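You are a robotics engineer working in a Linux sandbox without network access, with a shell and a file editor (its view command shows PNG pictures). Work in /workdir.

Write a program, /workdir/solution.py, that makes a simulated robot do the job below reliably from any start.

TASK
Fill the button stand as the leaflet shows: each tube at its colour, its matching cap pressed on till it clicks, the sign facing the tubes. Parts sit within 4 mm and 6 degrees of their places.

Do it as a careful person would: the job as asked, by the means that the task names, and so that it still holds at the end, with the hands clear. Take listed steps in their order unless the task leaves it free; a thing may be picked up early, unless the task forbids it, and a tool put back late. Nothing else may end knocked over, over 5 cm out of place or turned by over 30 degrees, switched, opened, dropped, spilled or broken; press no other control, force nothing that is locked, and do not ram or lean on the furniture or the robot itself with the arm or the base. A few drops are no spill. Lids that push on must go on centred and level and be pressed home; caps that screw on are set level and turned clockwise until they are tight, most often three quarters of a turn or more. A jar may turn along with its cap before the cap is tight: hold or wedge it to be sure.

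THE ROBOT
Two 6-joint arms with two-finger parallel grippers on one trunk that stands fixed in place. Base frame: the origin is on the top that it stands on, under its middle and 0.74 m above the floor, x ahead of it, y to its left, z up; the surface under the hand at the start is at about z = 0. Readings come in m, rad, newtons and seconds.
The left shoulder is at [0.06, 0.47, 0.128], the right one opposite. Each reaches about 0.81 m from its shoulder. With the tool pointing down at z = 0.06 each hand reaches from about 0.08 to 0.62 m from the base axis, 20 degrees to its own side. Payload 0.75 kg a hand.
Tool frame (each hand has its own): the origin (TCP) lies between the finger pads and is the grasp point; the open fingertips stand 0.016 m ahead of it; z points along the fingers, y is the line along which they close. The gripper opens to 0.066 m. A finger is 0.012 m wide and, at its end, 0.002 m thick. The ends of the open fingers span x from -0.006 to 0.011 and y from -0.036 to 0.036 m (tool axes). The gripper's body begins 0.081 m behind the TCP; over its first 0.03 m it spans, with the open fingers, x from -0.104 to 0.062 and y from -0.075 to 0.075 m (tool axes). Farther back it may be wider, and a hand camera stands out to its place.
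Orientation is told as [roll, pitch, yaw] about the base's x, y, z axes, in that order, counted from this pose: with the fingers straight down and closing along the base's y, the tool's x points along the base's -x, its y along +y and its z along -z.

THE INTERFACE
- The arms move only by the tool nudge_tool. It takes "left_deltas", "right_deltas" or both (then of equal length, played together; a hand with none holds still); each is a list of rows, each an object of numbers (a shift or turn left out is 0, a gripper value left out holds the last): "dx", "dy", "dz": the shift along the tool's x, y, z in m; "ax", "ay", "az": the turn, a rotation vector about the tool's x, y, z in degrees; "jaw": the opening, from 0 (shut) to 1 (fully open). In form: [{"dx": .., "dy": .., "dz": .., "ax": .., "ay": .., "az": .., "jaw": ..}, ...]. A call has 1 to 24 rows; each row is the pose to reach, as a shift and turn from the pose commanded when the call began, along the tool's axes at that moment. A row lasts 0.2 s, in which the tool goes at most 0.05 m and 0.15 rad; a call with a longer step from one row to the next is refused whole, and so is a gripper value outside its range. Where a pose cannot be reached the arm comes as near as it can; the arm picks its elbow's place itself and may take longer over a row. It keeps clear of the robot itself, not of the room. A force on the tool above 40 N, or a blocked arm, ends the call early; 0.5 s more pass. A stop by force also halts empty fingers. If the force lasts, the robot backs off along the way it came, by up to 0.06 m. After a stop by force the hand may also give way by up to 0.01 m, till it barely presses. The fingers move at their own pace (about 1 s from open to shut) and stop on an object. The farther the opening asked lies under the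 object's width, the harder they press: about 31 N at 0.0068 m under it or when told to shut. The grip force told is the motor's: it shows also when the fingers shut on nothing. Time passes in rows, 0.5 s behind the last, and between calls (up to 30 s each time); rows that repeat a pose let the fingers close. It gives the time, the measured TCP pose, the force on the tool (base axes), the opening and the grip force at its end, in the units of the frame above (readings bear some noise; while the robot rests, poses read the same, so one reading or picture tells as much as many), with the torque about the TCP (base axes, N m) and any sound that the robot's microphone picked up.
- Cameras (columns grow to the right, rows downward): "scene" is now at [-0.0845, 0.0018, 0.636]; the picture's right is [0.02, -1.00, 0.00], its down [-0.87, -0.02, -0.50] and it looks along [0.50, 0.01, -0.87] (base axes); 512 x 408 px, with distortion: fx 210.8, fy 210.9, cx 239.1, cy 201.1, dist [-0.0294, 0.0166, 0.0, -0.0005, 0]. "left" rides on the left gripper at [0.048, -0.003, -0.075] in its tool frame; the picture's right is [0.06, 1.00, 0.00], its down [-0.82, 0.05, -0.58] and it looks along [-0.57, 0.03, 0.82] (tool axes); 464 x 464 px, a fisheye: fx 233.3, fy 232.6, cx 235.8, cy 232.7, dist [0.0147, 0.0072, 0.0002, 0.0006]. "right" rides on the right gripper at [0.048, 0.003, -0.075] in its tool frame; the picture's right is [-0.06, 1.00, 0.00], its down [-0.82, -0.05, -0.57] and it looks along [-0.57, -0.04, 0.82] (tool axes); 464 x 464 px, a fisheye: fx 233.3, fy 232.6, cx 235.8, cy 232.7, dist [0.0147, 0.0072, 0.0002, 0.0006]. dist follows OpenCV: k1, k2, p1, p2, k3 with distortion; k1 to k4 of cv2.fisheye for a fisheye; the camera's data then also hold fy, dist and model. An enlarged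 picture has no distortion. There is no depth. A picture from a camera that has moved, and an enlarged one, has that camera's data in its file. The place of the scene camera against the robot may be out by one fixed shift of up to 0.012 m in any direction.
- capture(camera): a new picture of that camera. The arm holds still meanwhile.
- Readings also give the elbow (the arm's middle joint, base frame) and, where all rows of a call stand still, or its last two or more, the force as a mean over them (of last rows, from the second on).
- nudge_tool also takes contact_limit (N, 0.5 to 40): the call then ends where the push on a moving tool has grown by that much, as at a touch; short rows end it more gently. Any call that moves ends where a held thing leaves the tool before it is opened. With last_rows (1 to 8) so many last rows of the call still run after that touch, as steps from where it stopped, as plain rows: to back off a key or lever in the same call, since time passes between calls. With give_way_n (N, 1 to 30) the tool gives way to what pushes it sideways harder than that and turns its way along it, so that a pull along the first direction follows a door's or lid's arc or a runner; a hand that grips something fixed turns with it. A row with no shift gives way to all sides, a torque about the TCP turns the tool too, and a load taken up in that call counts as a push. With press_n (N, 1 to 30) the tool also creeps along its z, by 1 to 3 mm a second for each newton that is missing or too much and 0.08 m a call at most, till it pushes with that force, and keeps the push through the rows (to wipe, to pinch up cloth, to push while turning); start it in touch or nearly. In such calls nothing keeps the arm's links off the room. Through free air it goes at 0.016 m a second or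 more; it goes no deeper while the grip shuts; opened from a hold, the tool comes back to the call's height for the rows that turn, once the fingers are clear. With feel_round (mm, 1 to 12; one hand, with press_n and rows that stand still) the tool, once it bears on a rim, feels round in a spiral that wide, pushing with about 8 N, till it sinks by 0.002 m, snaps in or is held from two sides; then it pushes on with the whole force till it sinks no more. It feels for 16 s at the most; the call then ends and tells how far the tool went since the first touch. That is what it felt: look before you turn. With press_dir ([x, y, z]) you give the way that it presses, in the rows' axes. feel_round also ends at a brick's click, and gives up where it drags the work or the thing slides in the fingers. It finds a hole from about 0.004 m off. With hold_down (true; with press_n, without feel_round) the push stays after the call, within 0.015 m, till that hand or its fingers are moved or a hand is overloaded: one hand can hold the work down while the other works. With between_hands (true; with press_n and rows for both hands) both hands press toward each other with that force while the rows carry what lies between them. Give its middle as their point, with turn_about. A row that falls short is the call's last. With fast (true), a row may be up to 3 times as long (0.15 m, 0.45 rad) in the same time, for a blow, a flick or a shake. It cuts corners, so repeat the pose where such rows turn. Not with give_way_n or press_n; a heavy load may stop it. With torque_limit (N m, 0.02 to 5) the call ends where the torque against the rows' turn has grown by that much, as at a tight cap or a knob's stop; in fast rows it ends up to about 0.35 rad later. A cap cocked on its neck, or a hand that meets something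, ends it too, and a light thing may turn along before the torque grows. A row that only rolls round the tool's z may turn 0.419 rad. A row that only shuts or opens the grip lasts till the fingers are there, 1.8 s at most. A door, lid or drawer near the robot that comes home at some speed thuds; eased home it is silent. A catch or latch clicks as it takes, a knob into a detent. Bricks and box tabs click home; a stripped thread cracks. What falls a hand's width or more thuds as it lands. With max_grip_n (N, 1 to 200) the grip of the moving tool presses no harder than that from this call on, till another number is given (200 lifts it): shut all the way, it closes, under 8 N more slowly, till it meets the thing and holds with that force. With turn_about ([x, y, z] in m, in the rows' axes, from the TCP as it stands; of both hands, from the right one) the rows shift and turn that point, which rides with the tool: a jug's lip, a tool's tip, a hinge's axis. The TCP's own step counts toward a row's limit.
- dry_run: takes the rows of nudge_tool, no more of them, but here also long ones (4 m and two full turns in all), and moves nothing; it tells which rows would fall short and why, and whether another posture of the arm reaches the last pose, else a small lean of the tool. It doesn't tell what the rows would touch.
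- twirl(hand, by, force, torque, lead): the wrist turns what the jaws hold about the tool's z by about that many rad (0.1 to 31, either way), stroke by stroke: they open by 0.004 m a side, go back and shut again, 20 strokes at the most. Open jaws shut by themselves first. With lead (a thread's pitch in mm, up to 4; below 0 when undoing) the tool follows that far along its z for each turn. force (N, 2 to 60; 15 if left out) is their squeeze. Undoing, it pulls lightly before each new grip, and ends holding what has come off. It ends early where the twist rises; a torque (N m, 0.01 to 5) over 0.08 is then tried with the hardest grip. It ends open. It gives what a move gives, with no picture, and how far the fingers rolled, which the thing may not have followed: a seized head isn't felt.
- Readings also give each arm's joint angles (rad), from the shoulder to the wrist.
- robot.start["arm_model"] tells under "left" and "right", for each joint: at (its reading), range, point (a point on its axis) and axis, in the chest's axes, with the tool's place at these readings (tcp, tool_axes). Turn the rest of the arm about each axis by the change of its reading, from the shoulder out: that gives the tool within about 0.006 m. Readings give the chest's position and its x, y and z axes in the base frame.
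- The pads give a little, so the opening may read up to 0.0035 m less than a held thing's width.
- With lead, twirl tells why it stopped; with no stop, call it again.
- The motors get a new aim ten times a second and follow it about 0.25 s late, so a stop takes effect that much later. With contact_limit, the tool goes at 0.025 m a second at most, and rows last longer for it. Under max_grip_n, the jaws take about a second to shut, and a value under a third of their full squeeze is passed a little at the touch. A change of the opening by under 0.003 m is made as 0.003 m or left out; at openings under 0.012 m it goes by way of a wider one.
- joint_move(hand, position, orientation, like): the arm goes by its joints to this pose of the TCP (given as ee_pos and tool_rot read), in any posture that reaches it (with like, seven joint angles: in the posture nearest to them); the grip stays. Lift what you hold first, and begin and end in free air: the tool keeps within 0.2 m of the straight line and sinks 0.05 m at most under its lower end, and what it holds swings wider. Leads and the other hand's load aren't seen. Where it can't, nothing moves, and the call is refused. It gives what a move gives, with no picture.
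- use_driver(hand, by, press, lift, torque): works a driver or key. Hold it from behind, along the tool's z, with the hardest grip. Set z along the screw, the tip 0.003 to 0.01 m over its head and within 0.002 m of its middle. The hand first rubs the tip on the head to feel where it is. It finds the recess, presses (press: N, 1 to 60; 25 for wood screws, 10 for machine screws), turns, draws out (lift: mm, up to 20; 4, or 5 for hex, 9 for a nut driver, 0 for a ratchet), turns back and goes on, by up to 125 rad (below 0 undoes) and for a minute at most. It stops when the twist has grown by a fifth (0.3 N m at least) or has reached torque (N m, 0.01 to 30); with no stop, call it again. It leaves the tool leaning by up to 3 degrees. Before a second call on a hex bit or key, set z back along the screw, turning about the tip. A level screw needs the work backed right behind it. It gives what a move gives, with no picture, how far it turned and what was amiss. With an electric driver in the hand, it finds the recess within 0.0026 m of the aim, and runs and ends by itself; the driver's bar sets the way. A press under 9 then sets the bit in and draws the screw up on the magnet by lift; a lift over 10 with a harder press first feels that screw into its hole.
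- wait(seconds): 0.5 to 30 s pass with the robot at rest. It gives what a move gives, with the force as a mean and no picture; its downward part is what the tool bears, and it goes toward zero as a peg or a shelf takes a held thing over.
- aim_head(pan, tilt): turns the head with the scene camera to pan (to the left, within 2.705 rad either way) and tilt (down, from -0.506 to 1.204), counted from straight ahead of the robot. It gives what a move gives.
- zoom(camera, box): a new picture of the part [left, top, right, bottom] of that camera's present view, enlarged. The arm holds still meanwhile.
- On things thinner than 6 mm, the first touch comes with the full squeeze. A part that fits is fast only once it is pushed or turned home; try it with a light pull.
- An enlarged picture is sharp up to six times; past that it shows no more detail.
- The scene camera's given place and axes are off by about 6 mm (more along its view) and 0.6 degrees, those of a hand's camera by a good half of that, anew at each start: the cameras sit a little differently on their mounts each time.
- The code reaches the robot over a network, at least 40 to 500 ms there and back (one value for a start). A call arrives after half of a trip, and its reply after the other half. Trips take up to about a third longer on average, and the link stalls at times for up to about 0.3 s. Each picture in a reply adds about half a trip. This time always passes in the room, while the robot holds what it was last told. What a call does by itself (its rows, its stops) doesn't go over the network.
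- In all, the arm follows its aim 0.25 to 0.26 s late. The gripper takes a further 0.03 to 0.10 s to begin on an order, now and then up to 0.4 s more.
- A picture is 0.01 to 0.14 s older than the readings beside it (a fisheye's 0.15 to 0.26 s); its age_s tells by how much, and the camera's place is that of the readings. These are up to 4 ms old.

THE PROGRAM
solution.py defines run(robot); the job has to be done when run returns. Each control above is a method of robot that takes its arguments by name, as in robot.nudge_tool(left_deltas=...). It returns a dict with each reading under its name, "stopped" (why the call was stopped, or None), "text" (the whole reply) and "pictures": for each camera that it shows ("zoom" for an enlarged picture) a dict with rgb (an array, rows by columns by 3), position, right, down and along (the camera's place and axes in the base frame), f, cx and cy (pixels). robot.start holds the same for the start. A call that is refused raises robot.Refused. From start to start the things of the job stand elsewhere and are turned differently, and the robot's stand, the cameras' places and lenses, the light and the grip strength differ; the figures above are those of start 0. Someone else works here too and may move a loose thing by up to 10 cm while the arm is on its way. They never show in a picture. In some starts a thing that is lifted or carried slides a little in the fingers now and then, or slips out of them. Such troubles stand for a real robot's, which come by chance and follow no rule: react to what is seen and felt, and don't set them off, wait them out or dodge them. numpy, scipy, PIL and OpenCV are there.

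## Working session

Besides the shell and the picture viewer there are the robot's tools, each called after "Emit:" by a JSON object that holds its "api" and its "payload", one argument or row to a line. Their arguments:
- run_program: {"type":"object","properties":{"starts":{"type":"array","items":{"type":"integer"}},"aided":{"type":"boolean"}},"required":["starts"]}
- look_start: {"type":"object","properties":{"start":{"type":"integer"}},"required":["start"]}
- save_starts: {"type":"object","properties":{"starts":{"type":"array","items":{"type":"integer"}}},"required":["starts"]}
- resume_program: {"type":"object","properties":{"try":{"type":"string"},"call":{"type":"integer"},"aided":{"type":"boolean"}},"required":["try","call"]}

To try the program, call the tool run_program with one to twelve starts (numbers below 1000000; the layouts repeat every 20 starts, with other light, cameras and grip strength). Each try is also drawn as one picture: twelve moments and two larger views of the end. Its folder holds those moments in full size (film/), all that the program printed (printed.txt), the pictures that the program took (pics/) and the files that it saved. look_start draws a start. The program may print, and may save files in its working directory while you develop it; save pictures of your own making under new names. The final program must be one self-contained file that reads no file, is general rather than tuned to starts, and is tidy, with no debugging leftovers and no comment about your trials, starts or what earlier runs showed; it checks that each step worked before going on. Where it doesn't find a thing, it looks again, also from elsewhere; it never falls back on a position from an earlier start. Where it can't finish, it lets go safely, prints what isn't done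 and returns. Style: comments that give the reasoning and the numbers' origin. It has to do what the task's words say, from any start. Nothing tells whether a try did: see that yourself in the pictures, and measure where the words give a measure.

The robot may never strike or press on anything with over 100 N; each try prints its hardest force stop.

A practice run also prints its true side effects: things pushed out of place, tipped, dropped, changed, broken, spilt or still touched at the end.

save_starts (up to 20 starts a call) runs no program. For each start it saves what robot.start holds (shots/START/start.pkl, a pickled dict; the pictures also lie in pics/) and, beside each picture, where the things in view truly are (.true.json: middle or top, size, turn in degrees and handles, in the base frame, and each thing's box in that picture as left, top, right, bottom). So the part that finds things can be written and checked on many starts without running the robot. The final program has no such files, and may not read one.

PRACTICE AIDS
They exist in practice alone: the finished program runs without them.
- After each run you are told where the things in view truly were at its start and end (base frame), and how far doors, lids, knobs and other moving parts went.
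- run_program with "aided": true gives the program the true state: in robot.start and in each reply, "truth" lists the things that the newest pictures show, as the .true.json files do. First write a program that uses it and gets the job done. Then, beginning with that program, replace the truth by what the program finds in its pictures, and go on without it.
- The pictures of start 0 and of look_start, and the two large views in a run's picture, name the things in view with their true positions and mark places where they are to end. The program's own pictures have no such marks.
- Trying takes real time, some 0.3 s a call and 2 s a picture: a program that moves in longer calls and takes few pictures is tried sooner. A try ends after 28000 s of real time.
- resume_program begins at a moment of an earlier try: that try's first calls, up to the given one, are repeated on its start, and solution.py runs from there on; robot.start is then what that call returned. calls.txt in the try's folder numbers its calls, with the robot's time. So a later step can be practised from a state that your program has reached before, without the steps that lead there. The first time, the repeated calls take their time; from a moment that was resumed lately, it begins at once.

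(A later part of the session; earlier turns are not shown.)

```bash
cd /workdir; cat src/p7_job.py
```

```text
# ---------------------------------------------------------------- the job

class Job:
    def __init__(self, robot):
        self.link = Link(robot)
        self.arms = [Arm(self.link, "left"), Arm(self.link, "right")]
        self.table = Table(self.link)

    def run(self):
        table = self.table
        self.attempt("head", self.link.call, "aim_head", pan=0, tilt=1.0)
        for step in (table.tubes, table.caps, [table.sign]):  # the leaflet's order
            for part in step * 3:  # a part that is hemmed in may be free once its neighbours are gone
                if not part.done and (not isinstance(part, Cap) or table.tubes[part.colour].done):
                    self.finish(part)
        self.free_hands()
        for arm in self.arms:
            self.attempt(arm.name + " arm", self.park, arm)
        left = [part.name for part in table.parts if not part.done]
        print("Not done: " + ", ".join(left) if left else "All tubes, caps and the sign are in place.")

    def attempt(self, subject, step, *arguments, **named):
        try:
            step(*arguments, **named)
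        except Setback as why:
            print(f"{subject}: {why}")
            for arm in self.arms:
                arm.mishaps.append(arm.tool)

    def finish(self, part):
        self.free_hands(but=part)
        for _ in range(5):
            if not part.done:
                self.attempt(part.name, self.work_on, part)

    def free_hands(self, but=None):
        """What wouldn't go in is set down on the table."""
        for arm in self.arms * 3:
            if arm.load not in (None, but):
                self.attempt(arm.load.name, self.set_down, arm, arm.load)

    def work_on(self, part):
        """Goes on with the part from wherever it is now: on the table, in a hand, or in its place but not home."""
        self.survey()
        for arm in self.arms:
            if arm.load is part:  # after a setback a new grip may do better, but the sign can't stand on the table
                return (self.deliver if isinstance(part, Sign) else self.set_down)(arm, part)
        if isinstance(part, Sign) and (part.T is None or self.table.is_near_place(part)):
            self.post_watcher(self.arms[0])
            if self.check_sign(self.arms[1]):
                return
        self.locate(part)
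        in_place = self.table.is_near_place(part)
        _, arm, tool = self.best_grip(part, part.T)
        if arm is None:
            _, arm, tool = self.best_grip(part, part.T, 0.005)
        if arm is None:
            raise Setback("neither hand can get at it")
        self.park(self.other(arm))
        held = self.approach(arm, part, tool)
        if in_place and isinstance(part, RoundPart) and part.clicked and self.check(arm, part, part.T):
            return
        self.grasp(arm, part, held)
        if in_place and isinstance(part, Cap):
            return self.press_home(arm, part)
        arm.rise(part.RISE)
        self.deliver(arm, part)

    def survey(self):
        for arm in self.arms:
            self.park(arm)
        self.table.survey([arm.load for arm in self.arms])
        if not all(arm.calibrated for arm in self.arms):
            self.calibrate(next(arm for arm in self.arms if not arm.calibrated))
            self.survey()

    def locate(self, part):
        if part.T is not None and tumbles(part.T):
            self.inspect(part)
        if part.T is None:
            self.seek(part)

    def seek(self, part):
        """Looks for a part that the scene camera doesn't show, with the hands' cameras from several places."""
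        for x, y in ((0.3, 0.22), (0.3, -0.22), (0.45, 0.1), (0.45, -0.1), (0.15, 0.15), (0.15, -0.15), (0.35, 0.42), (0.35, -0.42)):
            arm = self.arms[y < 0]
            try:
                self.park(self.other(arm))
                self.table.spot(part, [self.vantage(arm, np.array([x, y, 0]), 0, 0.3)], places_near([x, y, 0], 0.18))
                if part.T is not None and tumbles(part.T):
                    self.inspect(part)
            except Setback:
                continue
            if part.T is not None:
                return
        raise Setback("no camera shows it")

    def inspect(self, part):
        """Takes a close, slanting look along a fallen part: from afar its two ends look alike."""
        headings = bearing(part.T[:3, 2]) + (around(2)[:, None] + [-0.6, 0, 0.6]).ravel()
        tools = np.array([pose(part.middle(part.T), attitude(heading, tilt)) @ pose(-back * Z)
                          for heading in headings for tilt in (0.35, 0.6) for back in (0.1, 0.14, 0.18)])
        costs = np.array([stance_costs(arm, tools, 0, OPEN, self.table.solids(), -0.01) for arm in self.arms])
        costs += 3 * length(tools[:, :3, 3] - part.middle(part.T)) - np.abs(tools[:, :3, 2] @ part.T[:3, 2])
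        if np.isfinite(costs.min()):
            k, n = np.unravel_index(costs.argmin(), costs.shape)
            self.park(self.other(self.arms[k]))
            self.travel(self.arms[k], tools[n], OPEN)
            self.table.spot(part, [self.arms[k].look()], places_near(part.middle(part.T), 0.06))

    def other(self, arm):
        return self.arms[1 - self.arms.index(arm)]

    # ------------------------------------------------ getting about

    def travel(self, arm, goal, jaw=None):
        skin = hand_skin(max(arm.value("opening"), jaw or 0))
        if arm.load is not None:
            skin = np.concatenate([skin, apply(arm.held, arm.load.skin())])
        solids = [TABLE, *self.table.solids(arm.load), *hand_solids(self.other(arm).tool)]
        if clearance(arm.tool[None], skin, solids)[0] < 0.003:
            arm.rise(0.045)
        arm.move(*find_way(arm, goal, skin, solids), jaw=jaw)

    def park(self, arm, heading=0, tilt=0):
        """Puts the hand high in front of its shoulder, out of the scene camera's way."""
        if arm.load is not None:
            tilt = max(0, chart(arm, arm.tool)[4])
        goal = unchart(arm, np.array([[-0.13 * np.sign(arm.shoulder[1]), 0.22, 0.34, heading, tilt]]))[0]
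        if length((arm.tool - goal)[:3, 3]) > 0.04:
            self.travel(arm, goal, OPEN if arm.load is None else None)

    def vantage(self, arm, point, swing, tilt, jaw=None):
        """Brings the hand to where its camera looks down on the point from about 0.25 m."""
        way = bearing(point - arm.shoulder)
        tools = np.array([pose(point * [1, 1, 0] - back * radial(way) + height * Z, attitude(way + swing, tilt))
                          for back in np.arange(0.03, 0.25, 0.03) for height in (0.2, 0.24)])
        able = (arm.slack(tools) > 0.015) & (clearance(tools, hand_skin(OPEN), self.table.solids()) > 0.035)
        if not able.any():
            raise Setback(f"the {arm.name} hand has nowhere to look from")
        self.travel(arm, tools[able.argmax()], jaw)
        return arm.look()

    def calibrate(self, arm):
        """Finds the camera's place on the hand, then the arm's errors from sights of the stand in several poses."""
        stand, fingers_found = self.table.stand, False
        for swing, tilt in ((0, 0.1), (0.7, 0.3), (-0.6, 0.2)):
            pic = self.vantage(arm, stand.T[:3, 3], swing, tilt, OPEN)
            fingers_found = fingers_found or arm.find_fingers(pic)
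            if fingers_found or swing < 0:
                arm.find_itself(pic, stand)
        arm.calibrated = True

    # ------------------------------------------------ taking things

    def placings(self, arm, part, grips, give=0):
        """For each grip, the cost and the tool pose of putting the part in its place with this arm."""
        table = self.table
        solids = table.solids(part, table.tubes[part.colour]) if isinstance(part, Cap) else table.solids(part)
        costs, tools = best_stances(arm, part, table.place(part), grips, part.ENTRY, part.WIDTH + 0.01, solids, give)
        if isinstance(part, Sign):  # the hand needs room to tip the board either way
            slack = np.min([arm.slack(raised(tools, part.SEAT) @ pose(axes=turn(Y, tip))) for tip in (-0.2, 0.2)], 0)
            costs = costs + np.minimum(strain(slack + 0.01, 0.025), 2)
        return costs, tools

    def takeovers(self, taker, sign, holds):
        """For each way that one hand may hold the sign, the cost and the grip by which the other best takes over."""
        grips, costs = sign.grips(pose())
        costs = costs + self.placings(taker, sign, grips)[0]
        best = np.argsort(costs)[:40]
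        tools, skin = inv(grips[best]), hand_skin(sign.WIDTH + sign.GAPE)
        gaps = np.array([np.min([clearance(raised(tools, h), skin, hand_solids(inv(held))) for h in (-sign.RISE, 0, sign.RISE)], 0)
                         for held in holds])
        total = costs[best] + 2 * strain(gaps - 0.012, 0.035)
        return total.min(1), grips[best][total.argmin(1)]

    def best_grip(self, part, T, give=0):
        """The cost, arm and tool pose of taking the part at T, best so that this arm can also put it in."""
        grips, costs = part.grips(T)
        options = [(np.inf, None, None)]
        for arm in self.arms:
            picks, tools = best_stances(arm, part, T, grips, part.RISE, part.WIDTH + part.GAPE, self.table.solids(part), give)
            able = np.isfinite(picks)
            if able.any():
                total = (costs + picks)[able]
                if not tumbles(T):
                    passing = 1.2 + self.takeovers(self.other(arm), part, grips[able])[0] if isinstance(part, Sign) else 5
                    total += np.minimum(self.placings(arm, part, grips[able])[0], passing)
                options.append((total.min(), arm, tools[able][total.argmin()]))
        return min(options, key=lambda option: option[0])

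    def approach(self, arm, part, tool):
        """Brings the open hand over the tool pose, and gives the part's pose in that frame: the grip to be taken."""
        self.travel(arm, raised(tool, part.RISE), part.WIDTH + part.GAPE)
        return inv(tool) @ part.T

    def grasp(self, arm, part, held):
        """Takes that grip on the part, as the hand's own camera now shows it."""
        expected, doubt = part.T, 12 if tumbles(part.T) else 6  # in mm; a slanting look tells the place less well
        cov = part.doubt(expected, doubt, 2.5)
        for _ in range(4):
            seen = part.align([arm.look()], expected, cov)
            if seen is None and isinstance(part, Sign):  # edge on over its wooden holder it may not stand out
                seen = part.align([self.link.zoom("scene", self.table.whole, apply(expected, part.SURROUND))], expected, cov)
            if seen is None or length((seen - expected)[:3, 3]) > 0.004 * doubt:
                raise Setback("it isn't where it was")
            part.T, tool = seen, seen @ inv(held)
            if length((arm.tool - tool)[:2, 3]) < 0.0015:
                break
            arm.settle(raised(tool, part.RISE), PAD, 0.001)
        arm.lower(arm.tool[2, 3] - tool[2, 3], 6, 0.005, 0.003)
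        # The fingers close only on what is between them: it may have been moved at the last moment.
        if isinstance(part, RoundPart) and not tumbles(part.T):
            seen = part.align([arm.look()], part.T, part.doubt(part.T, 2.5, 2))
        if seen is None or np.any(np.abs(apply(inv(arm.tool) @ seen @ inv(held), PAD) - PAD) > 0.006):
            arm.rise(part.RISE)
            raise Setback("it isn't between the fingers")
        arm.held = inv(arm.tool) @ seen
        arm.jaws(0)
        if not part.least_opening < arm.value("opening") < part.WIDTH + 0.003:
            self.let_go(arm, part)
            raise Setback("the fingers didn't close on it")
        arm.load, part.T = part, None
        arm.square_load()

    def see_load(self, arm, pictures, sideways=1):
        """Measures how the load sits in the fingers, and tells whether that worked. It can slide and pivot only in
        the plane of the pads; sideways (mm) is the doubt across them."""
        part = arm.load
        pivots = np.outer(np.radians(part.PIVOTS), np.eye(6)[4])
        covs = [doubts([2.5 * leeway, sideways, 3 * leeway], np.multiply(part.SWAY, [1, leeway, 1])) for leeway in (1, 3)]
        seen = part.surest(pictures, [part.align(pictures, arm.tool @ arm.held, cov, arm.tool @ pose(PAD), pivots) for cov in covs])
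        if seen is not None:
            arm.held = inv(arm.tool) @ seen
        return seen is not None

    def let_go(self, arm, part):
        """Opens a little, so as to clear the neighbours, and rises."""
        if arm.load is part and self.other(arm).load is not part:
            part.T = arm.tool @ arm.held
        arm.load = None
        arm.jaws(min(OPEN, max(part.WIDTH, arm.value("opening")) + (0.02 if isinstance(part, Sign) else 0.011)))
        arm.rise(part.RISE)

    # ------------------------------------------------ putting things in

    def deliver(self, arm, part):
        costs, tools = self.placings(arm, part, arm.held[None], 0.005)
        if isinstance(part, Sign):
            takeover, grip = self.takeovers(self.other(arm), part, arm.held[None])
            if costs[0] > 1.2 + takeover[0]:
                arm = self.hand_over(arm, part, grip[0])
            return self.put_sign(arm, part, self.table.place(part))
        if not (np.isfinite(costs[0]) and part.is_handy(arm.held)):
            return self.set_down(arm, part)
        self.travel(arm, raised(tools[0], part.ENTRY))
        (self.put_tube if isinstance(part, Tube) else self.put_cap)(arm, part, tools[0] @ arm.held)

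    def sight(self, arm, needed=True):
        """Measures where the load is against the stand.

        For a tube or a cap the hand's own picture tells that. The sign hides its slot from there, so it is watched
        by the scene camera and the free hand, which look across each other.
        """
        if isinstance(arm.load, Sign):
            arm.find_itself(arm.look(), self.table.stand, needed=False)
            if not self.see_load(arm, self.outside_views(arm, arm.tool @ arm.held), 1.5):
                raise Setback("no camera shows its face")
            return arm.square_load()
        pic = arm.look()
        arm.find_itself(pic, self.table.stand, needed)
        self.see_load(arm, [pic])
        return pic

    def outside_views(self, arm, T):
        points = apply(T, Sign.SURROUND)
        return [self.link.zoom("scene", self.table.whole, points), self.other(arm).zoom(points)]

    def hover(self, arm, T, point=np.zeros(3), tolerance=0.0009):
        """Brings the load to the pose T, till the camera shows its point right over where that belongs."""
        for _ in range(4):
            arm.settle(T @ inv(arm.held), apply(arm.held, point), 0.0007)
            self.sight(arm, needed=False)
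            if length((apply(arm.tool @ arm.held, point) - apply(T, point))[:2]) < tolerance:
                break

    def height_over(self, arm, T, point=np.zeros(3)):
        return (apply(arm.tool @ arm.held, point) - apply(T, point))[2]

    def put_tube(self, arm, tube, place):
        for _ in range(3):
            self.sight(arm)
            self.hover(arm, raised(place, tube.SEAT + 0.01))
            arm.lower(self.height_over(arm, place) + 0.012, 8)
            if self.height_over(arm, place) < 0.008:
                self.let_go(arm, tube)
                if not self.check(arm, tube, place):
                    raise Setback("it isn't seen in its hole")
                return
            print(f"{tube.name}: it met the hole's rim")
            arm.rise(0.03)
        raise Setback("it doesn't go into its hole")

    def check(self, arm, part, near):
        """A part counts as done once the hand, which has let go of it, sees its top where that belongs.

        A tube that is all the way down its hole stands flat on the bottom, within the 2 mm of play that it has.
        """
        pic, place, stand = arm.look(), self.table.place(part), self.table.stand
        arm.find_itself(pic, stand, needed=False)
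        seen = part.align([pic], upright(near, place[2, 3]), doubts([2.5, 2.5, 2.5], [0.5, 0.5, 0]))
        if seen is not None:
            off = apply(seen, part.pivot) - apply(place, part.pivot)
            print(f"{part.name} is off by", np.round(off * 1000, 1))
            part.T, part.done = seen, length(off[:2]) < 0.006 and abs(off[2]) < 0.005
        if part.done:
            stand.filled[part.colour] = apply(inv(stand.T) @ place, part.pivot)[2]
        return part.done

    def put_cap(self, arm, cap, place):
        tube = self.table.tubes[cap.colour]
        for _ in range(2):
            seen = tube.align([self.sight(arm)], self.table.place(tube), doubts([2, 2, 0.7], [1, 1, 0]))
            if seen is None:
                raise Setback("its tube doesn't show")
            aim = pose([*apply(seen, tube.HEIGHT * Z)[:2], place[2, 3]], place[:3, :3])
            self.hover(arm, raised(aim, cap.SEAT + 0.009))
            clicks = self.link.clicks
            arm.lower(self.height_over(arm, aim) + 0.012, 4)
            cap.clicked = self.link.clicks > clicks
            if cap.clicked or self.height_over(arm, aim) < 0.007:
                return self.press_home(arm, cap)
            print(f"{cap.name}: it met the tube's rim")
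            arm.rise(cap.ENTRY - self.height_over(arm, aim))
        raise Setback("it doesn't go onto its tube")

    def press_home(self, arm, cap):
        """Presses the cap down, harder each time, till it clicks. A stop on force also takes the push off again."""
        clicks = self.link.clicks
        for force in (8, 12, 16):
            if not cap.clicked:
                arm.lower(0.06, force)
                cap.clicked = self.link.clicks > clicks
        self.let_go(arm, cap)
        if not cap.clicked:
            raise Setback("it didn't click")
        if not self.check(arm, cap, cap.T):
            raise Setback("it isn't seen on its tube")

    def free_spot(self, arm, part):
        """A pose on the table in which the hand can leave its load, as upright as the grip allows and easy to take
        up again; best within reach of the arm that is to put it in."""
        solids, grips = self.table.solids(part), part.grips(pose())[0]
        taker = min(self.arms, key=lambda taker: self.placings(taker, part, grips)[0].min() + (taker is not arm))
        spots = pose([[x, y, 0] for x in np.arange(0.12, 0.5, 0.035) for y in np.arange(-0.35, 0.36, 0.035)])
        farthest = np.max([length(spots[:, :2, 3] - a.shoulder[:2]) for a in (arm, taker)], 0)
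        crowding = 3 * strain(clearance(spots, part.skin(), solids) - 0.01, 0.06) + 10 * np.maximum(0, farthest - 0.5)
        for rest in part.rests:
            options = []
            for k in np.argsort(crowding)[:40]:
                tools = (spots[k] @ rest[:, None] @ part.turns @ inv(arm.held)).reshape(-1, 4, 4)
                costs = crowding[k] + stance_costs(arm, tools, part.RISE, part.WIDTH + 0.01, solids, 0)
                options.append((costs.min(), tools[costs.argmin()] @ arm.held))
            options = sorted((option for option in options if np.isfinite(option[0])), key=lambda option: option[0])
            for batch in (options[:8], options[8:20]):
                totals = [cost + self.best_grip(part, T)[0] for cost, T in batch]
                if np.isfinite(totals).any():
                    return batch[np.argmin(totals)][1]
        raise Setback("there is no spot to set it down")

    def set_down(self, arm, part):
        spot = self.free_spot(arm, part)
        self.travel(arm, raised(spot, part.RISE) @ inv(arm.held))
        self.see_load(arm, [arm.look()])
        arm.square_load()
        arm.settle(raised(spot, 0.015) @ inv(arm.held), PAD, 0.003)
        arm.lower(self.height_over(arm, spot) + 0.01, 4)
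        self.let_go(arm, part)

    # ------------------------------------------------ the sign

    def hand_over(self, giver, sign, grip):
        """The sign can't stand on the table, so it goes from hand to hand in the air. Gives the arm that has it."""
        taker, solids = self.other(giver), self.table.solids(sign)
        spots = (pose([[x, y, z] for x in (0.22, 0.3, 0.38) for y in (-0.12, 0, 0.12) for z in (0.05, 0.14)])[:, None]
                 @ turns_at(0, around(16))).reshape(-1, 4, 4)
        costs = strain(clearance(spots, sign.skin(), solids) - 0.02, 0.03)
        for arm, held in ((giver, giver.held), (taker, grip)):
            costs += stance_costs(arm, spots @ inv(held), sign.RISE, sign.WIDTH + sign.GAPE, solids, -0.01)
        if not np.isfinite(costs.min()):
            raise Setback("the hands have nowhere to meet")
        spot = spots[costs.argmin()]
        self.travel(giver, spot @ inv(giver.held))
        self.see_load(giver, [self.link.zoom("scene", self.table.whole, apply(spot, sign.SURROUND))], 3)
        giver.square_load()
        giver.move(spot @ inv(giver.held), step=0.005)
        sign.T = giver.tool @ giver.held
        self.grasp(taker, sign, self.approach(taker, sign, sign.T @ inv(grip)))
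        self.let_go(giver, sign)
        self.park(giver)
        return taker

    def post_watcher(self, arm):
        """Turns the parked hand toward the stand, and finds just where its camera is."""
        stand = self.table.stand
        self.park(arm, wrap(bearing(stand.T[:3, 3] - arm.shoulder - 0.22 * X) + 0.13 * np.sign(arm.shoulder[1])), 0.7)
        arm.look()
        arm.find_itself(arm.zoom(apply(stand.T, stand.SURROUND)), stand)

    def put_sign(self, arm, sign, place):
        """The slot leaves under a millimetre all round, and a level board that misses it jams. So one corner goes in
        first, well inside the slot's end, and swings against that end; from there the board sinks along its side."""
        self.post_watcher(self.other(arm))
        self.travel(arm, raised(place, sign.ENTRY) @ inv(arm.held))
        self.sight(arm)
        mouth, first = raised(place, sign.SEAT), 1 if wrist_of(inv(arm.held))[0] > 0 else -1

        def tipped(degrees, inward, height):
            corner = side * sign.HALF * X
            return mouth @ pose(corner + [-side * inward, 0, height], turn(Y, side * np.radians(degrees))) @ pose(-corner)

        def depths():
            self.sight(arm)
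            found = sorted(-self.height_over(arm, mouth, end * sign.HALF * X) for end in (-1, 1))
            print("corners", np.round(found, 4), np.round(untwist(inv(mouth) @ arm.tool @ arm.held) * np.repeat([1e3, 57.3], 3), 1))
            return found

        for side in (first, -first) * 2:  # a miss turns the board in the pads; the other corner then turns the hand back
            self.hover(arm, tipped(11, 0.014, 0.005), side * sign.HALF * X, 0.001)
            # The corner weaves across the slot as it comes down. Friction takes some 5 mm off each way.
            level = raised(arm.tool, -self.height_over(arm, mouth, side * sign.HALF * X))
            arm.move(*[pose(0.001 * (across * mouth[:3, 1] - down * Z)) @ level for across, down in (
                (0, 4), (6, 6), (-6, 8), (7, 9), (-5, 10), (0, 11))], step=0.002)
            deep = depths()[1]
            if deep > 0.0045:
                # Tipped by under 8 degrees, the board fits into the slot's length. At 7 the other corner is 17 mm higher.
                against, *sinking = self.guides(arm, (tipped(7, 0, -np.clip(deep, 0.007, 0.013)), -3 * side),
                                                (tipped(4, 0, -0.016), -6 * side), (tipped(2, 0, -sign.SEAT), -8 * side))
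                self.work_into(arm, against)
                if depths()[1] > 0.003:
                    break
            arm.rise(0.02)
        else:
            raise Setback("its corner doesn't find the slot")
        arm.move(*sinking, step=0.002)
        shallow, deep = depths()
        if deep < 0.01:
            raise Setback("its corner came out of the slot")
        if shallow < 0.005:  # jammed; it stands by itself, and a new grip undoes its turn in the pads
            self.work_into(arm, raised(arm.tool, 0.004))
        else:
            if shallow < 0.018:
                arm.move(*self.guides(arm, (place, 0)), step=0.002)
                depths()
            # It drops the last bit. Pressed down or sideways, it would spring over and lean on the slot's wall.
            for _ in range(2):
                arm.move(raised(place, 0.002) @ inv(arm.held), step=0.002, contact_limit=5)
        self.let_go(arm, sign)
        self.park(arm)
        if not self.check_sign(arm):
            raise Setback("it isn't seen down in its slot")

    def guides(self, arm, *steps):
        """Tool poses that bring the sign to poses within its own plane: across that, the slot knows best.

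        With each pose comes a further turn of the hand about the pads (degrees). The board slips in them as on a
        stiff hinge, and so stays pressed against the slot's end.
        """
        now, hinge = arm.tool @ arm.held, apply(inv(arm.held), PAD)
        return [now @ twist(untwist(inv(now) @ T) * [1, 0, 1, 0, 1, 0]) @ pose(hinge, turn(Y, np.radians(push)))
                @ pose(-hinge) @ inv(arm.held) for T, push in steps]

    def work_into(self, arm, T):
        """Goes to the tool pose, and again while friction leaves it short in the plane of the pads."""
        for _ in range(4):
            arm.move(T, step=0.002)
            off = untwist(inv(T) @ arm.tool)
            if length(off[[0, 2]]) < 0.002 and abs(off[4]) < 0.02:
                break

    def check_sign(self, arm):
        """Both its lower corners have to be down; a corner that has missed the slot stands 26 mm higher."""
        sign = self.table.sign
        place = self.table.place(sign)
        pictures = self.outside_views(arm, place)
        seen = sign.surest(pictures, [sign.align(pictures, berth, doubts([3, 2, 2], [2, 2, 1])) for berth in place @ sign.berths])
        print("end", seen is not None and np.round(untwist(inv(place) @ seen) * np.repeat([1e3, 57.3], 3), 1))
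        if seen is not None:
            sign.T, sign.done = seen, apply(inv(place) @ seen, [sign.HALF * X, -sign.HALF * X])[:, 2].max() < 0.007
        return sign.done


def run(robot):
    Job(robot).run()
```

```bash
cd /workdir; cat src/p1_base.py src/p2_fit.py
```

```text
from functools import cached_property

import cv2
import numpy as np
from scipy.ndimage import map_coordinates
from scipy.spatial.transform import Rotation

# ---------------------------------------------------------------- poses (4 x 4 matrices, singly or in stacks)

X, Y, Z = np.eye(3)
inv = np.linalg.inv


def length(v):
    return np.linalg.norm(v, axis=-1)


def unit(v):
    return v / np.maximum(length(v), 1e-12)[..., None]


def wrap(angle):
    return (angle + np.pi) % (2 * np.pi) - np.pi


def around(n):
    return np.arange(n) * 2 * np.pi / n


def radial(angles):
    return np.stack([np.cos(angles), np.sin(angles), np.zeros_like(angles)], -1)


def bearing(v):
    return np.arctan2(v[..., 1], v[..., 0])


def turn(axis, angle):
    return Rotation.from_rotvec(np.multiply.outer(angle, axis)).as_matrix()


def pose(position=(0, 0, 0), axes=np.eye(3)):
    T = np.zeros(np.broadcast_shapes(np.shape(position)[:-1], np.shape(axes)[:-2]) + (4, 4))
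    T[..., :3, :3], T[..., :3, 3], T[..., 3, 3] = axes, position, 1
    return T


def twist(v):
    """The pose given by a shift v[:3] and a rotation vector v[3:]."""
    v = np.asarray(v, float)
    return pose(v[..., :3], Rotation.from_rotvec(v[..., 3:]).as_matrix())


def untwist(T):
    return np.r_[T[:3, 3], Rotation.from_matrix(T[:3, :3]).as_rotvec()]


def raised(T, height):
    return pose(height * Z) @ T


def apply(T, points):
    points = np.asarray(points, float)
    shift = T[..., :3, 3] if points.ndim == 1 else T[..., None, :3, 3]
    return points @ np.swapaxes(T[..., :3, :3], -1, -2) + shift


def turns_at(height, angles):
    return pose(height * Z, turn(Z, angles))


def nudged(T, x, about):
    """The pose T, moved by the twist x of the frame about."""
    return about @ twist(x) @ inv(about) @ T


def upright(T, height):
    """The level pose at that height with the place and the turn that T has, seen from above."""
    return pose([*T[:2, 3], height], turn(Z, bearing(T[:3, 1]) - np.pi / 2))


def tumbles(T):
    """By how many quarter turns the pose has tipped over."""
    return round(np.arccos(np.clip(T[2, 2], -1, 1)) / (np.pi / 2))


# ---------------------------------------------------------------- pictures

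COLOURS = ("red", "yellow", "green", "blue")
LABELS = RED, YELLOW, GREEN, BLUE, WOOD, SHADE, HOLLOW, BLACK, BOARD, GREY = range(10)
# The first five labels' colours, as multiples of the grey table's.
TINT = np.array([[1.23, 0.44, 0.41], [1.46, 1.27, 0.38], [0.44, 0.93, 0.53], [0.40, 0.66, 1.16], [1.22, 0.95, 0.64]])
# Through a tube's wall the buttons look pale: their red, green and blue over the mean of the three.
PASTEL = np.array([[1.168, 0.920, 0.912], [1.140, 1.039, 0.821], [0.970, 1.068, 0.962], [0.931, 0.961, 1.108]])
LUMA = np.ones(3)


def classify(rgb):
    """Labels each pixel. Hues: red 2, wood 32, yellow 48, green 132, the sign's board 155, blue 220 degrees.

    The bounds on brightness are low, since the hand shades what it is near. In bright light the red channel clips,
    and wood takes on yellow's hue; but its green exceeds its blue by 0.4 at most, yellow's by 0.5 or more.
    """
    h, s, v = np.moveaxis(cv2.cvtColor(rgb, cv2.COLOR_RGB2HSV), -1, 0)
    labels = np.full(h.shape, GREY, np.uint8)
    labels[v < 0.36] = BLACK
    woody = (h > 16) & (h <= np.where(v > 0.95, 70, 42)) & (s > 0.24)
    labels[woody & (v > 0.16)] = HOLLOW
    labels[woody & (v > 0.45)] = SHADE
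    labels[woody & (v > 0.72)] = WOOD
    labels[(h > 105) & (h < 190) & (s > 0.22) & (v > 0.1) & (v <= 0.5)] = BOARD
    labels[((h < 13) | (h > 345)) & (s > 0.42) & (v > 0.25)] = RED
    labels[(h > 42) & (h < 70) & ((s > 0.48) | (rgb[..., 1] - rgb[..., 2] > 0.45)) & (v > 0.4)] = YELLOW
    labels[(h > 105) & (((h < 148) & (s > 0.32) & (v > 0.5)) | ((h < 141) & (s > 0.45) & (v > 0.22)))] = GREEN
    labels[(h > 205) & (h < 238) & (s > 0.42) & (v > 0.28)] = BLUE
    return labels


class Picture:
    """A camera's picture with its lens model; T is the camera's pose in the base frame.

    The colours are divided by the table's (white), which takes out the camera's brightness and cast.
    """

    def __init__(self, data, white=None):
        axes = np.array([data["right"], data["down"], data["along"]], float).T
        self.T = pose(data["position"], Rotation.from_matrix(axes).as_matrix())
        self.f = np.array([data["f"], data.get("fy", data["f"])])
        self.c = np.array([data["cx"], data["cy"]])
        self.fisheye = data.get("model") == "fisheye"
        self.k = np.array(data.get("dist", np.zeros(5)), float)
        raw = np.asarray(data["rgb"], np.float32)
        self.size = np.array(raw.shape[1::-1])
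        self.white = self.table_colour(raw) if white is None else white
        self.rgb = cv2.GaussianBlur(raw / self.white.astype(np.float32), (0, 0), 0.7)
        self.labels, self.pale = classify(self.rgb), self.rgb.min(-1)
        # Most of any picture is plain, so the median colour change over two pixels is the camera's grain.
        change = np.sqrt(sum(np.sum(cv2.Sobel(self.rgb, -1, *d, scale=0.25) ** 2, -1) for d in ((1, 0), (0, 1))))
        self.grain = float(np.median(change))
        self.busy = cv2.GaussianBlur(np.clip((change - 1.5 * self.grain) / 0.015, 0, 1), (0, 0), 1.5)

    def likeness(self, tints):
        """For each tint, how like it each pixel is, whatever its brightness: from 0, as for the table, to 1."""
        rgb = cv2.GaussianBlur(self.rgb, (0, 0), 1.5)
        shares, tints = rgb / (rgb.mean(-1, keepdims=True) + 1e-3), tints / tints.mean(1, keepdims=True)
        return [np.maximum(0, 1 - length(shares - tint) / length(tint - 1)) for tint in tints]

    @cached_property
    def pastel(self):
        return [likeness * (self.pale > 0.3) for likeness in self.likeness(PASTEL)]

    @cached_property
    def vivid(self):
        return [(likeness > 0.4) & (self.labels != GREY) for likeness in self.likeness(TINT[:4])]

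    @staticmethod
    def table_colour(raw):
        px = raw[::3, ::3].reshape(-1, 3)
        top = px.max(1)
        grey = px[(top > 60) & (top - px.min(1) < 0.22 * top)]
        return np.median(grey, axis=0) if len(grey) > 200 else np.full(3, 140.0)

    def pixels(self, q):
        """Where points given in the camera's own frame show in the picture (OpenCV's two lens models)."""
        k = self.k
        if self.fisheye:
            r = np.maximum(np.hypot(q[..., 0], q[..., 1]), 1e-9)
            t = np.arctan2(r, q[..., 2])
            t2 = t * t
            bent = t * (1 + t2 * (k[0] + t2 * (k[1] + t2 * (k[2] + t2 * k[3]))))
            return q[..., :2] * (bent / r)[..., None] * self.f + self.c
        depth = np.maximum(q[..., 2], 1e-4)
        x, y = q[..., 0] / depth, q[..., 1] / depth
        r2 = x * x + y * y
        gain = 1 + r2 * (k[0] + r2 * (k[1] + r2 * k[4]))
        return np.stack([x * gain + 2 * k[2] * x * y + k[3] * (r2 + 2 * x * x),
                         y * gain + 2 * k[3] * x * y + k[2] * (r2 + 2 * y * y)], -1) * self.f + self.c

    def project(self, points):
        return self.pixels(apply(inv(self.T), points))

    def shows(self, uv, margin=0):
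        return np.all((uv >= margin) & (uv <= self.size - 1 - margin), axis=-1)

    def sample(self, uv):
        at = [uv[..., 1], uv[..., 0]]
        return np.stack([map_coordinates(self.rgb[..., c], at, order=1, mode="nearest") for c in range(3)], -1)

    def look_up(self, table, uv, outside):
        u, v = np.moveaxis(np.clip(np.rint(uv), 0, self.size - 1).astype(int), -1, 0)
        return np.where(self.shows(uv), table[v, u], outside)

    def label_at(self, uv):
        """The label of each pixel; outside the picture BLACK, the arms' colour, which says nothing."""
        return self.look_up(self.labels, uv, BLACK)

    def score(self, T, points, gains):
        """Sums the gains of the labels under the points, given in the frame(s) T of the camera's frame."""
        table = np.zeros(len(LABELS))
        table[list(gains)] = list(gains.values())
        return table[self.label_at(self.pixels(apply(T, np.reshape(points, (-1, 3)))))].sum(-1)

    def total(self, table, T, points, outside=0):
        return self.look_up(table, self.pixels(apply(T, np.reshape(points, (-1, 3)))), outside).sum(-1)

    def paler(self, T, inside, outside, floor=0):
        """Counts the points inside that are clearly paler than their partners outside, and than the floor."""
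        a, b = (self.look_up(self.pale, self.pixels(apply(T, points)), np.nan) for points in (inside, outside))
        return np.nansum(np.clip((a - np.maximum(b, floor)) / 0.12, 0, 1), -1)

    def whiter(self, T, inside, outside):
        return self.paler(T, inside, outside, 0.95)

# ---------------------------------------------------------------- laying models of things over pictures

def label_set(*labels):
    return np.isin(LABELS, labels)


ANY = label_set(*LABELS)
OUTLINE = np.zeros(3)  # in place of a colour step: the outermost edge, whichever way its step goes


class Edges:
    """Points on a thing's visible edges, in its own frame.

    Each has the edge's direction, the way out of the face that it bounds, and its looks: the colour step
    expected across it (inside minus outside) and the labels allowed on its two sides. Points that lie under the
    height floor of the base frame count as hidden. Outlines count only in a search as narrow as outline_reach.
    """

    def __init__(self, floor=-np.inf):
        self.parts, self.floor, self.outline_reach = [], floor, np.inf

    def add(self, points, along, outward, step, inside=ANY, outside=ANY):
        self.parts.append([np.broadcast_to(a, (len(points), np.shape(a)[-1]))
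                           for a in (points, along, outward, unit(step), inside, outside)])

    def line(self, a, b, outward, spacing, *looks):
        a, b = np.array(a, float), np.array(b, float)
        n = max(2, int(length(b - a) / spacing))
        self.add(a + (b - a) * ((np.arange(n) + 1.0) / (n + 1))[:, None], unit(b - a), outward, *looks)

    def rectangle(self, centre, a, b, spacing, *looks):
        """The rectangle that reaches from the centre by the vectors a and b, either way."""
        for out, along in ((a, b), (-a, b), (b, a), (-b, a)):
            self.line(centre + out - along, centre + out + along, unit(out), spacing, *looks)

    def arc(self, centre, radius, outward, *looks):
        self.add(centre + radius * outward, np.cross(Z, outward), outward, *looks)

    def cylinder(self, eye, radius, bottom, top, *looks):
        """The outline of a cylinder about z: the far edge of an end that shows, the near edge of one that doesn't."""
        out = radial(around(48))
        near = out @ eye > radius
        for z, way in ((bottom, -Z), (top, Z)):
            if (eye - z * Z) @ way > 0:
                self.arc(z * Z, radius, out[~near], *looks)
            else:
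                self.add(z * Z + radius * out[near], np.cross(Z, out[near]), way + out[near], *looks)
        if near.any() and top - bottom > 0.01:
            for side in radial(bearing(eye) + np.array([-1, 1]) * np.arccos(radius / length(eye[:2]))):
                self.line(radius * side + bottom * Z, radius * side + top * Z, side, 0.003, *looks)

    def keep(self, mask):
        self.parts = [[column[mask] for column in self.arrays()]]

    def arrays(self):
        return [np.concatenate(column) for column in zip(*self.parts)]


def match_edges(pic, T, edges, reach):
    """Seeks each edge point up to reach pixels across its edge; T is the model's pose in the camera's frame.

    Gives the points that were found, their pixels, the directions across, and how many were in view.
    """
    points, along, outward, step, inside, outside = edges.arrays()
    uv, ahead, out = (pic.pixels(apply(T, points + 1e-4 * d)) for d in (0, along, outward))
    tangent = unit(ahead - uv)
    normal = tangent[:, ::-1] * [1, -1]
    normal *= np.sign(np.sum((out - uv) * normal, 1))[:, None]
    offsets = np.arange(-reach - 1.5, reach + 1.6, 0.5)
    grid = uv[:, None] + offsets[:, None] * normal[:, None]
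    signed = step.any(1)[:, None]
    stride = tangent * np.where(signed, 0.7, 1.4)  # faint outlines are averaged over a longer stretch
    profile = np.mean([pic.sample(grid + k * stride[:, None]) for k in range(-2, 3)], 0)
    change, offsets, grid = profile[:, :-4] - profile[:, 4:], offsets[2:-2], grid[:, 2:-2]
    drop = np.where(signed, np.einsum("nkc,nc->nk", change, step), length(change))
    rows = np.arange(len(uv))
    floor = np.where(signed, 0.035, max(0.016, 1.5 * pic.grain))
    fit = (inside[rows[:, None], pic.label_at(grid - 2.5 * normal[:, None])]
           & outside[rows[:, None], pic.label_at(grid + 2.5 * normal[:, None])] & (drop > floor))
    fit[:, 1:-1] &= (drop[:, 1:-1] >= drop[:, :-2]) & (drop[:, 1:-1] > drop[:, 2:])
    fit &= signed | (reach <= edges.outline_reach)
    fit[:, [0, -1]] = False
    merit = fit * np.where(signed, drop * np.exp(-0.5 * (offsets / reach) ** 2),
                           np.minimum(drop, 2.2 * floor) * (2 + offsets / reach))
    best = np.clip(merit.argmax(1), 1, len(offsets) - 2)
    a, b, c = (drop[rows, best + k] for k in (-1, 0, 1))
    shift = offsets[best] + 0.25 * (a - c) / np.minimum(a - 2 * b + c, -1e-6)  # the top of a parabola
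    seen = pic.shows(uv, 4) & (apply(T, points)[:, 2] > 0.01) & (apply(pic.T @ T, points)[:, 2] > edges.floor)
    found = seen & fit.any(1)
    return points[found], (uv + shift[:, None] * normal)[found], normal[found], seen.sum()


class Fit:
    """Finds unknowns x (before the pictures: zero, with covariance cov) that lay models' edges on the pictures'.

    Each view is (picture, edges_of, place): place(x) is the model's pose in the camera's frame, and edges_of(eye)
    gives the edges that show from the eye's position in the model's frame. False matches get little weight.
    """

    def __init__(self, views, cov, start, reaches=(6, 4, 2.5, 2)):
        prior, x = inv(cov), np.array(start, float)
        for reach in reaches:
            self.matches = [match_edges(pic, place(x), edges_of(inv(place(x))[:3, 3]), reach)
                            for pic, edges_of, place in views]

            def misses(x):
                return np.concatenate([np.sum((pic.pixels(apply(place(x), points)) - uv) * normal, 1)
                                       for (pic, _, place), (points, uv, normal, _) in zip(views, self.matches)])

            for scale in (0.6, 0.4, 0.3):
                r = misses(x)
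                J = np.stack([(misses(x + 1e-6 * e) - r) / 1e-6 for e in np.eye(len(x))], 1)
                weight = 1 / (1 + (r / (scale * reach)) ** 2) ** 2
                information = J.T @ (J * weight[:, None]) + prior
                x = x - np.linalg.solve(information, J.T @ (weight * r) + prior @ x)
        self.x, self.cov = x, inv(information)
        self.hits = int(np.sum(np.abs(misses(x)) < 1))
        self.share = self.hits / max(1, sum(match[3] for match in self.matches))


def best_fit(views, cov, merit, enough, other_starts=()):
    """A fit from the best guess by merit. If it finds under that share of the edges, other starts are tried too."""
    fit = Fit(views, cov, search(merit, cov))
    for start in (np.zeros(len(cov)), *other_starts):
        if fit.share < enough:
            fit = max(fit, Fit(views, cov, start), key=lambda fit: fit.hits)
    return fit


def search(merit, cov, rounds=7, n=300):
    """Coarse alignment: draws unknowns by their covariance, then again and again round the best of them."""
    rng = np.random.default_rng(0)
    prior, mean, spread = inv(cov), np.zeros(len(cov)), 2 * cov
    for k in range(rounds):
        x = rng.multivariate_normal(mean, spread, 4 * n if k == 0 else n)
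        x[0] = mean
        best = x[np.argsort(0.5 * np.einsum("ni,ij,nj->n", x, prior, x) - merit(x))[:n // 10]]
        mean, spread = best[:8].mean(0), 1.2 * np.cov(best.T)
    return best[0]


def doubts(mm, degrees):
    """The covariance of a twist whose shifts and turns are each uncertain by that much."""
    return np.diag(np.maximum(np.r_[np.multiply(mm, 0.001), np.radians(degrees)], 1e-5) ** 2)
```

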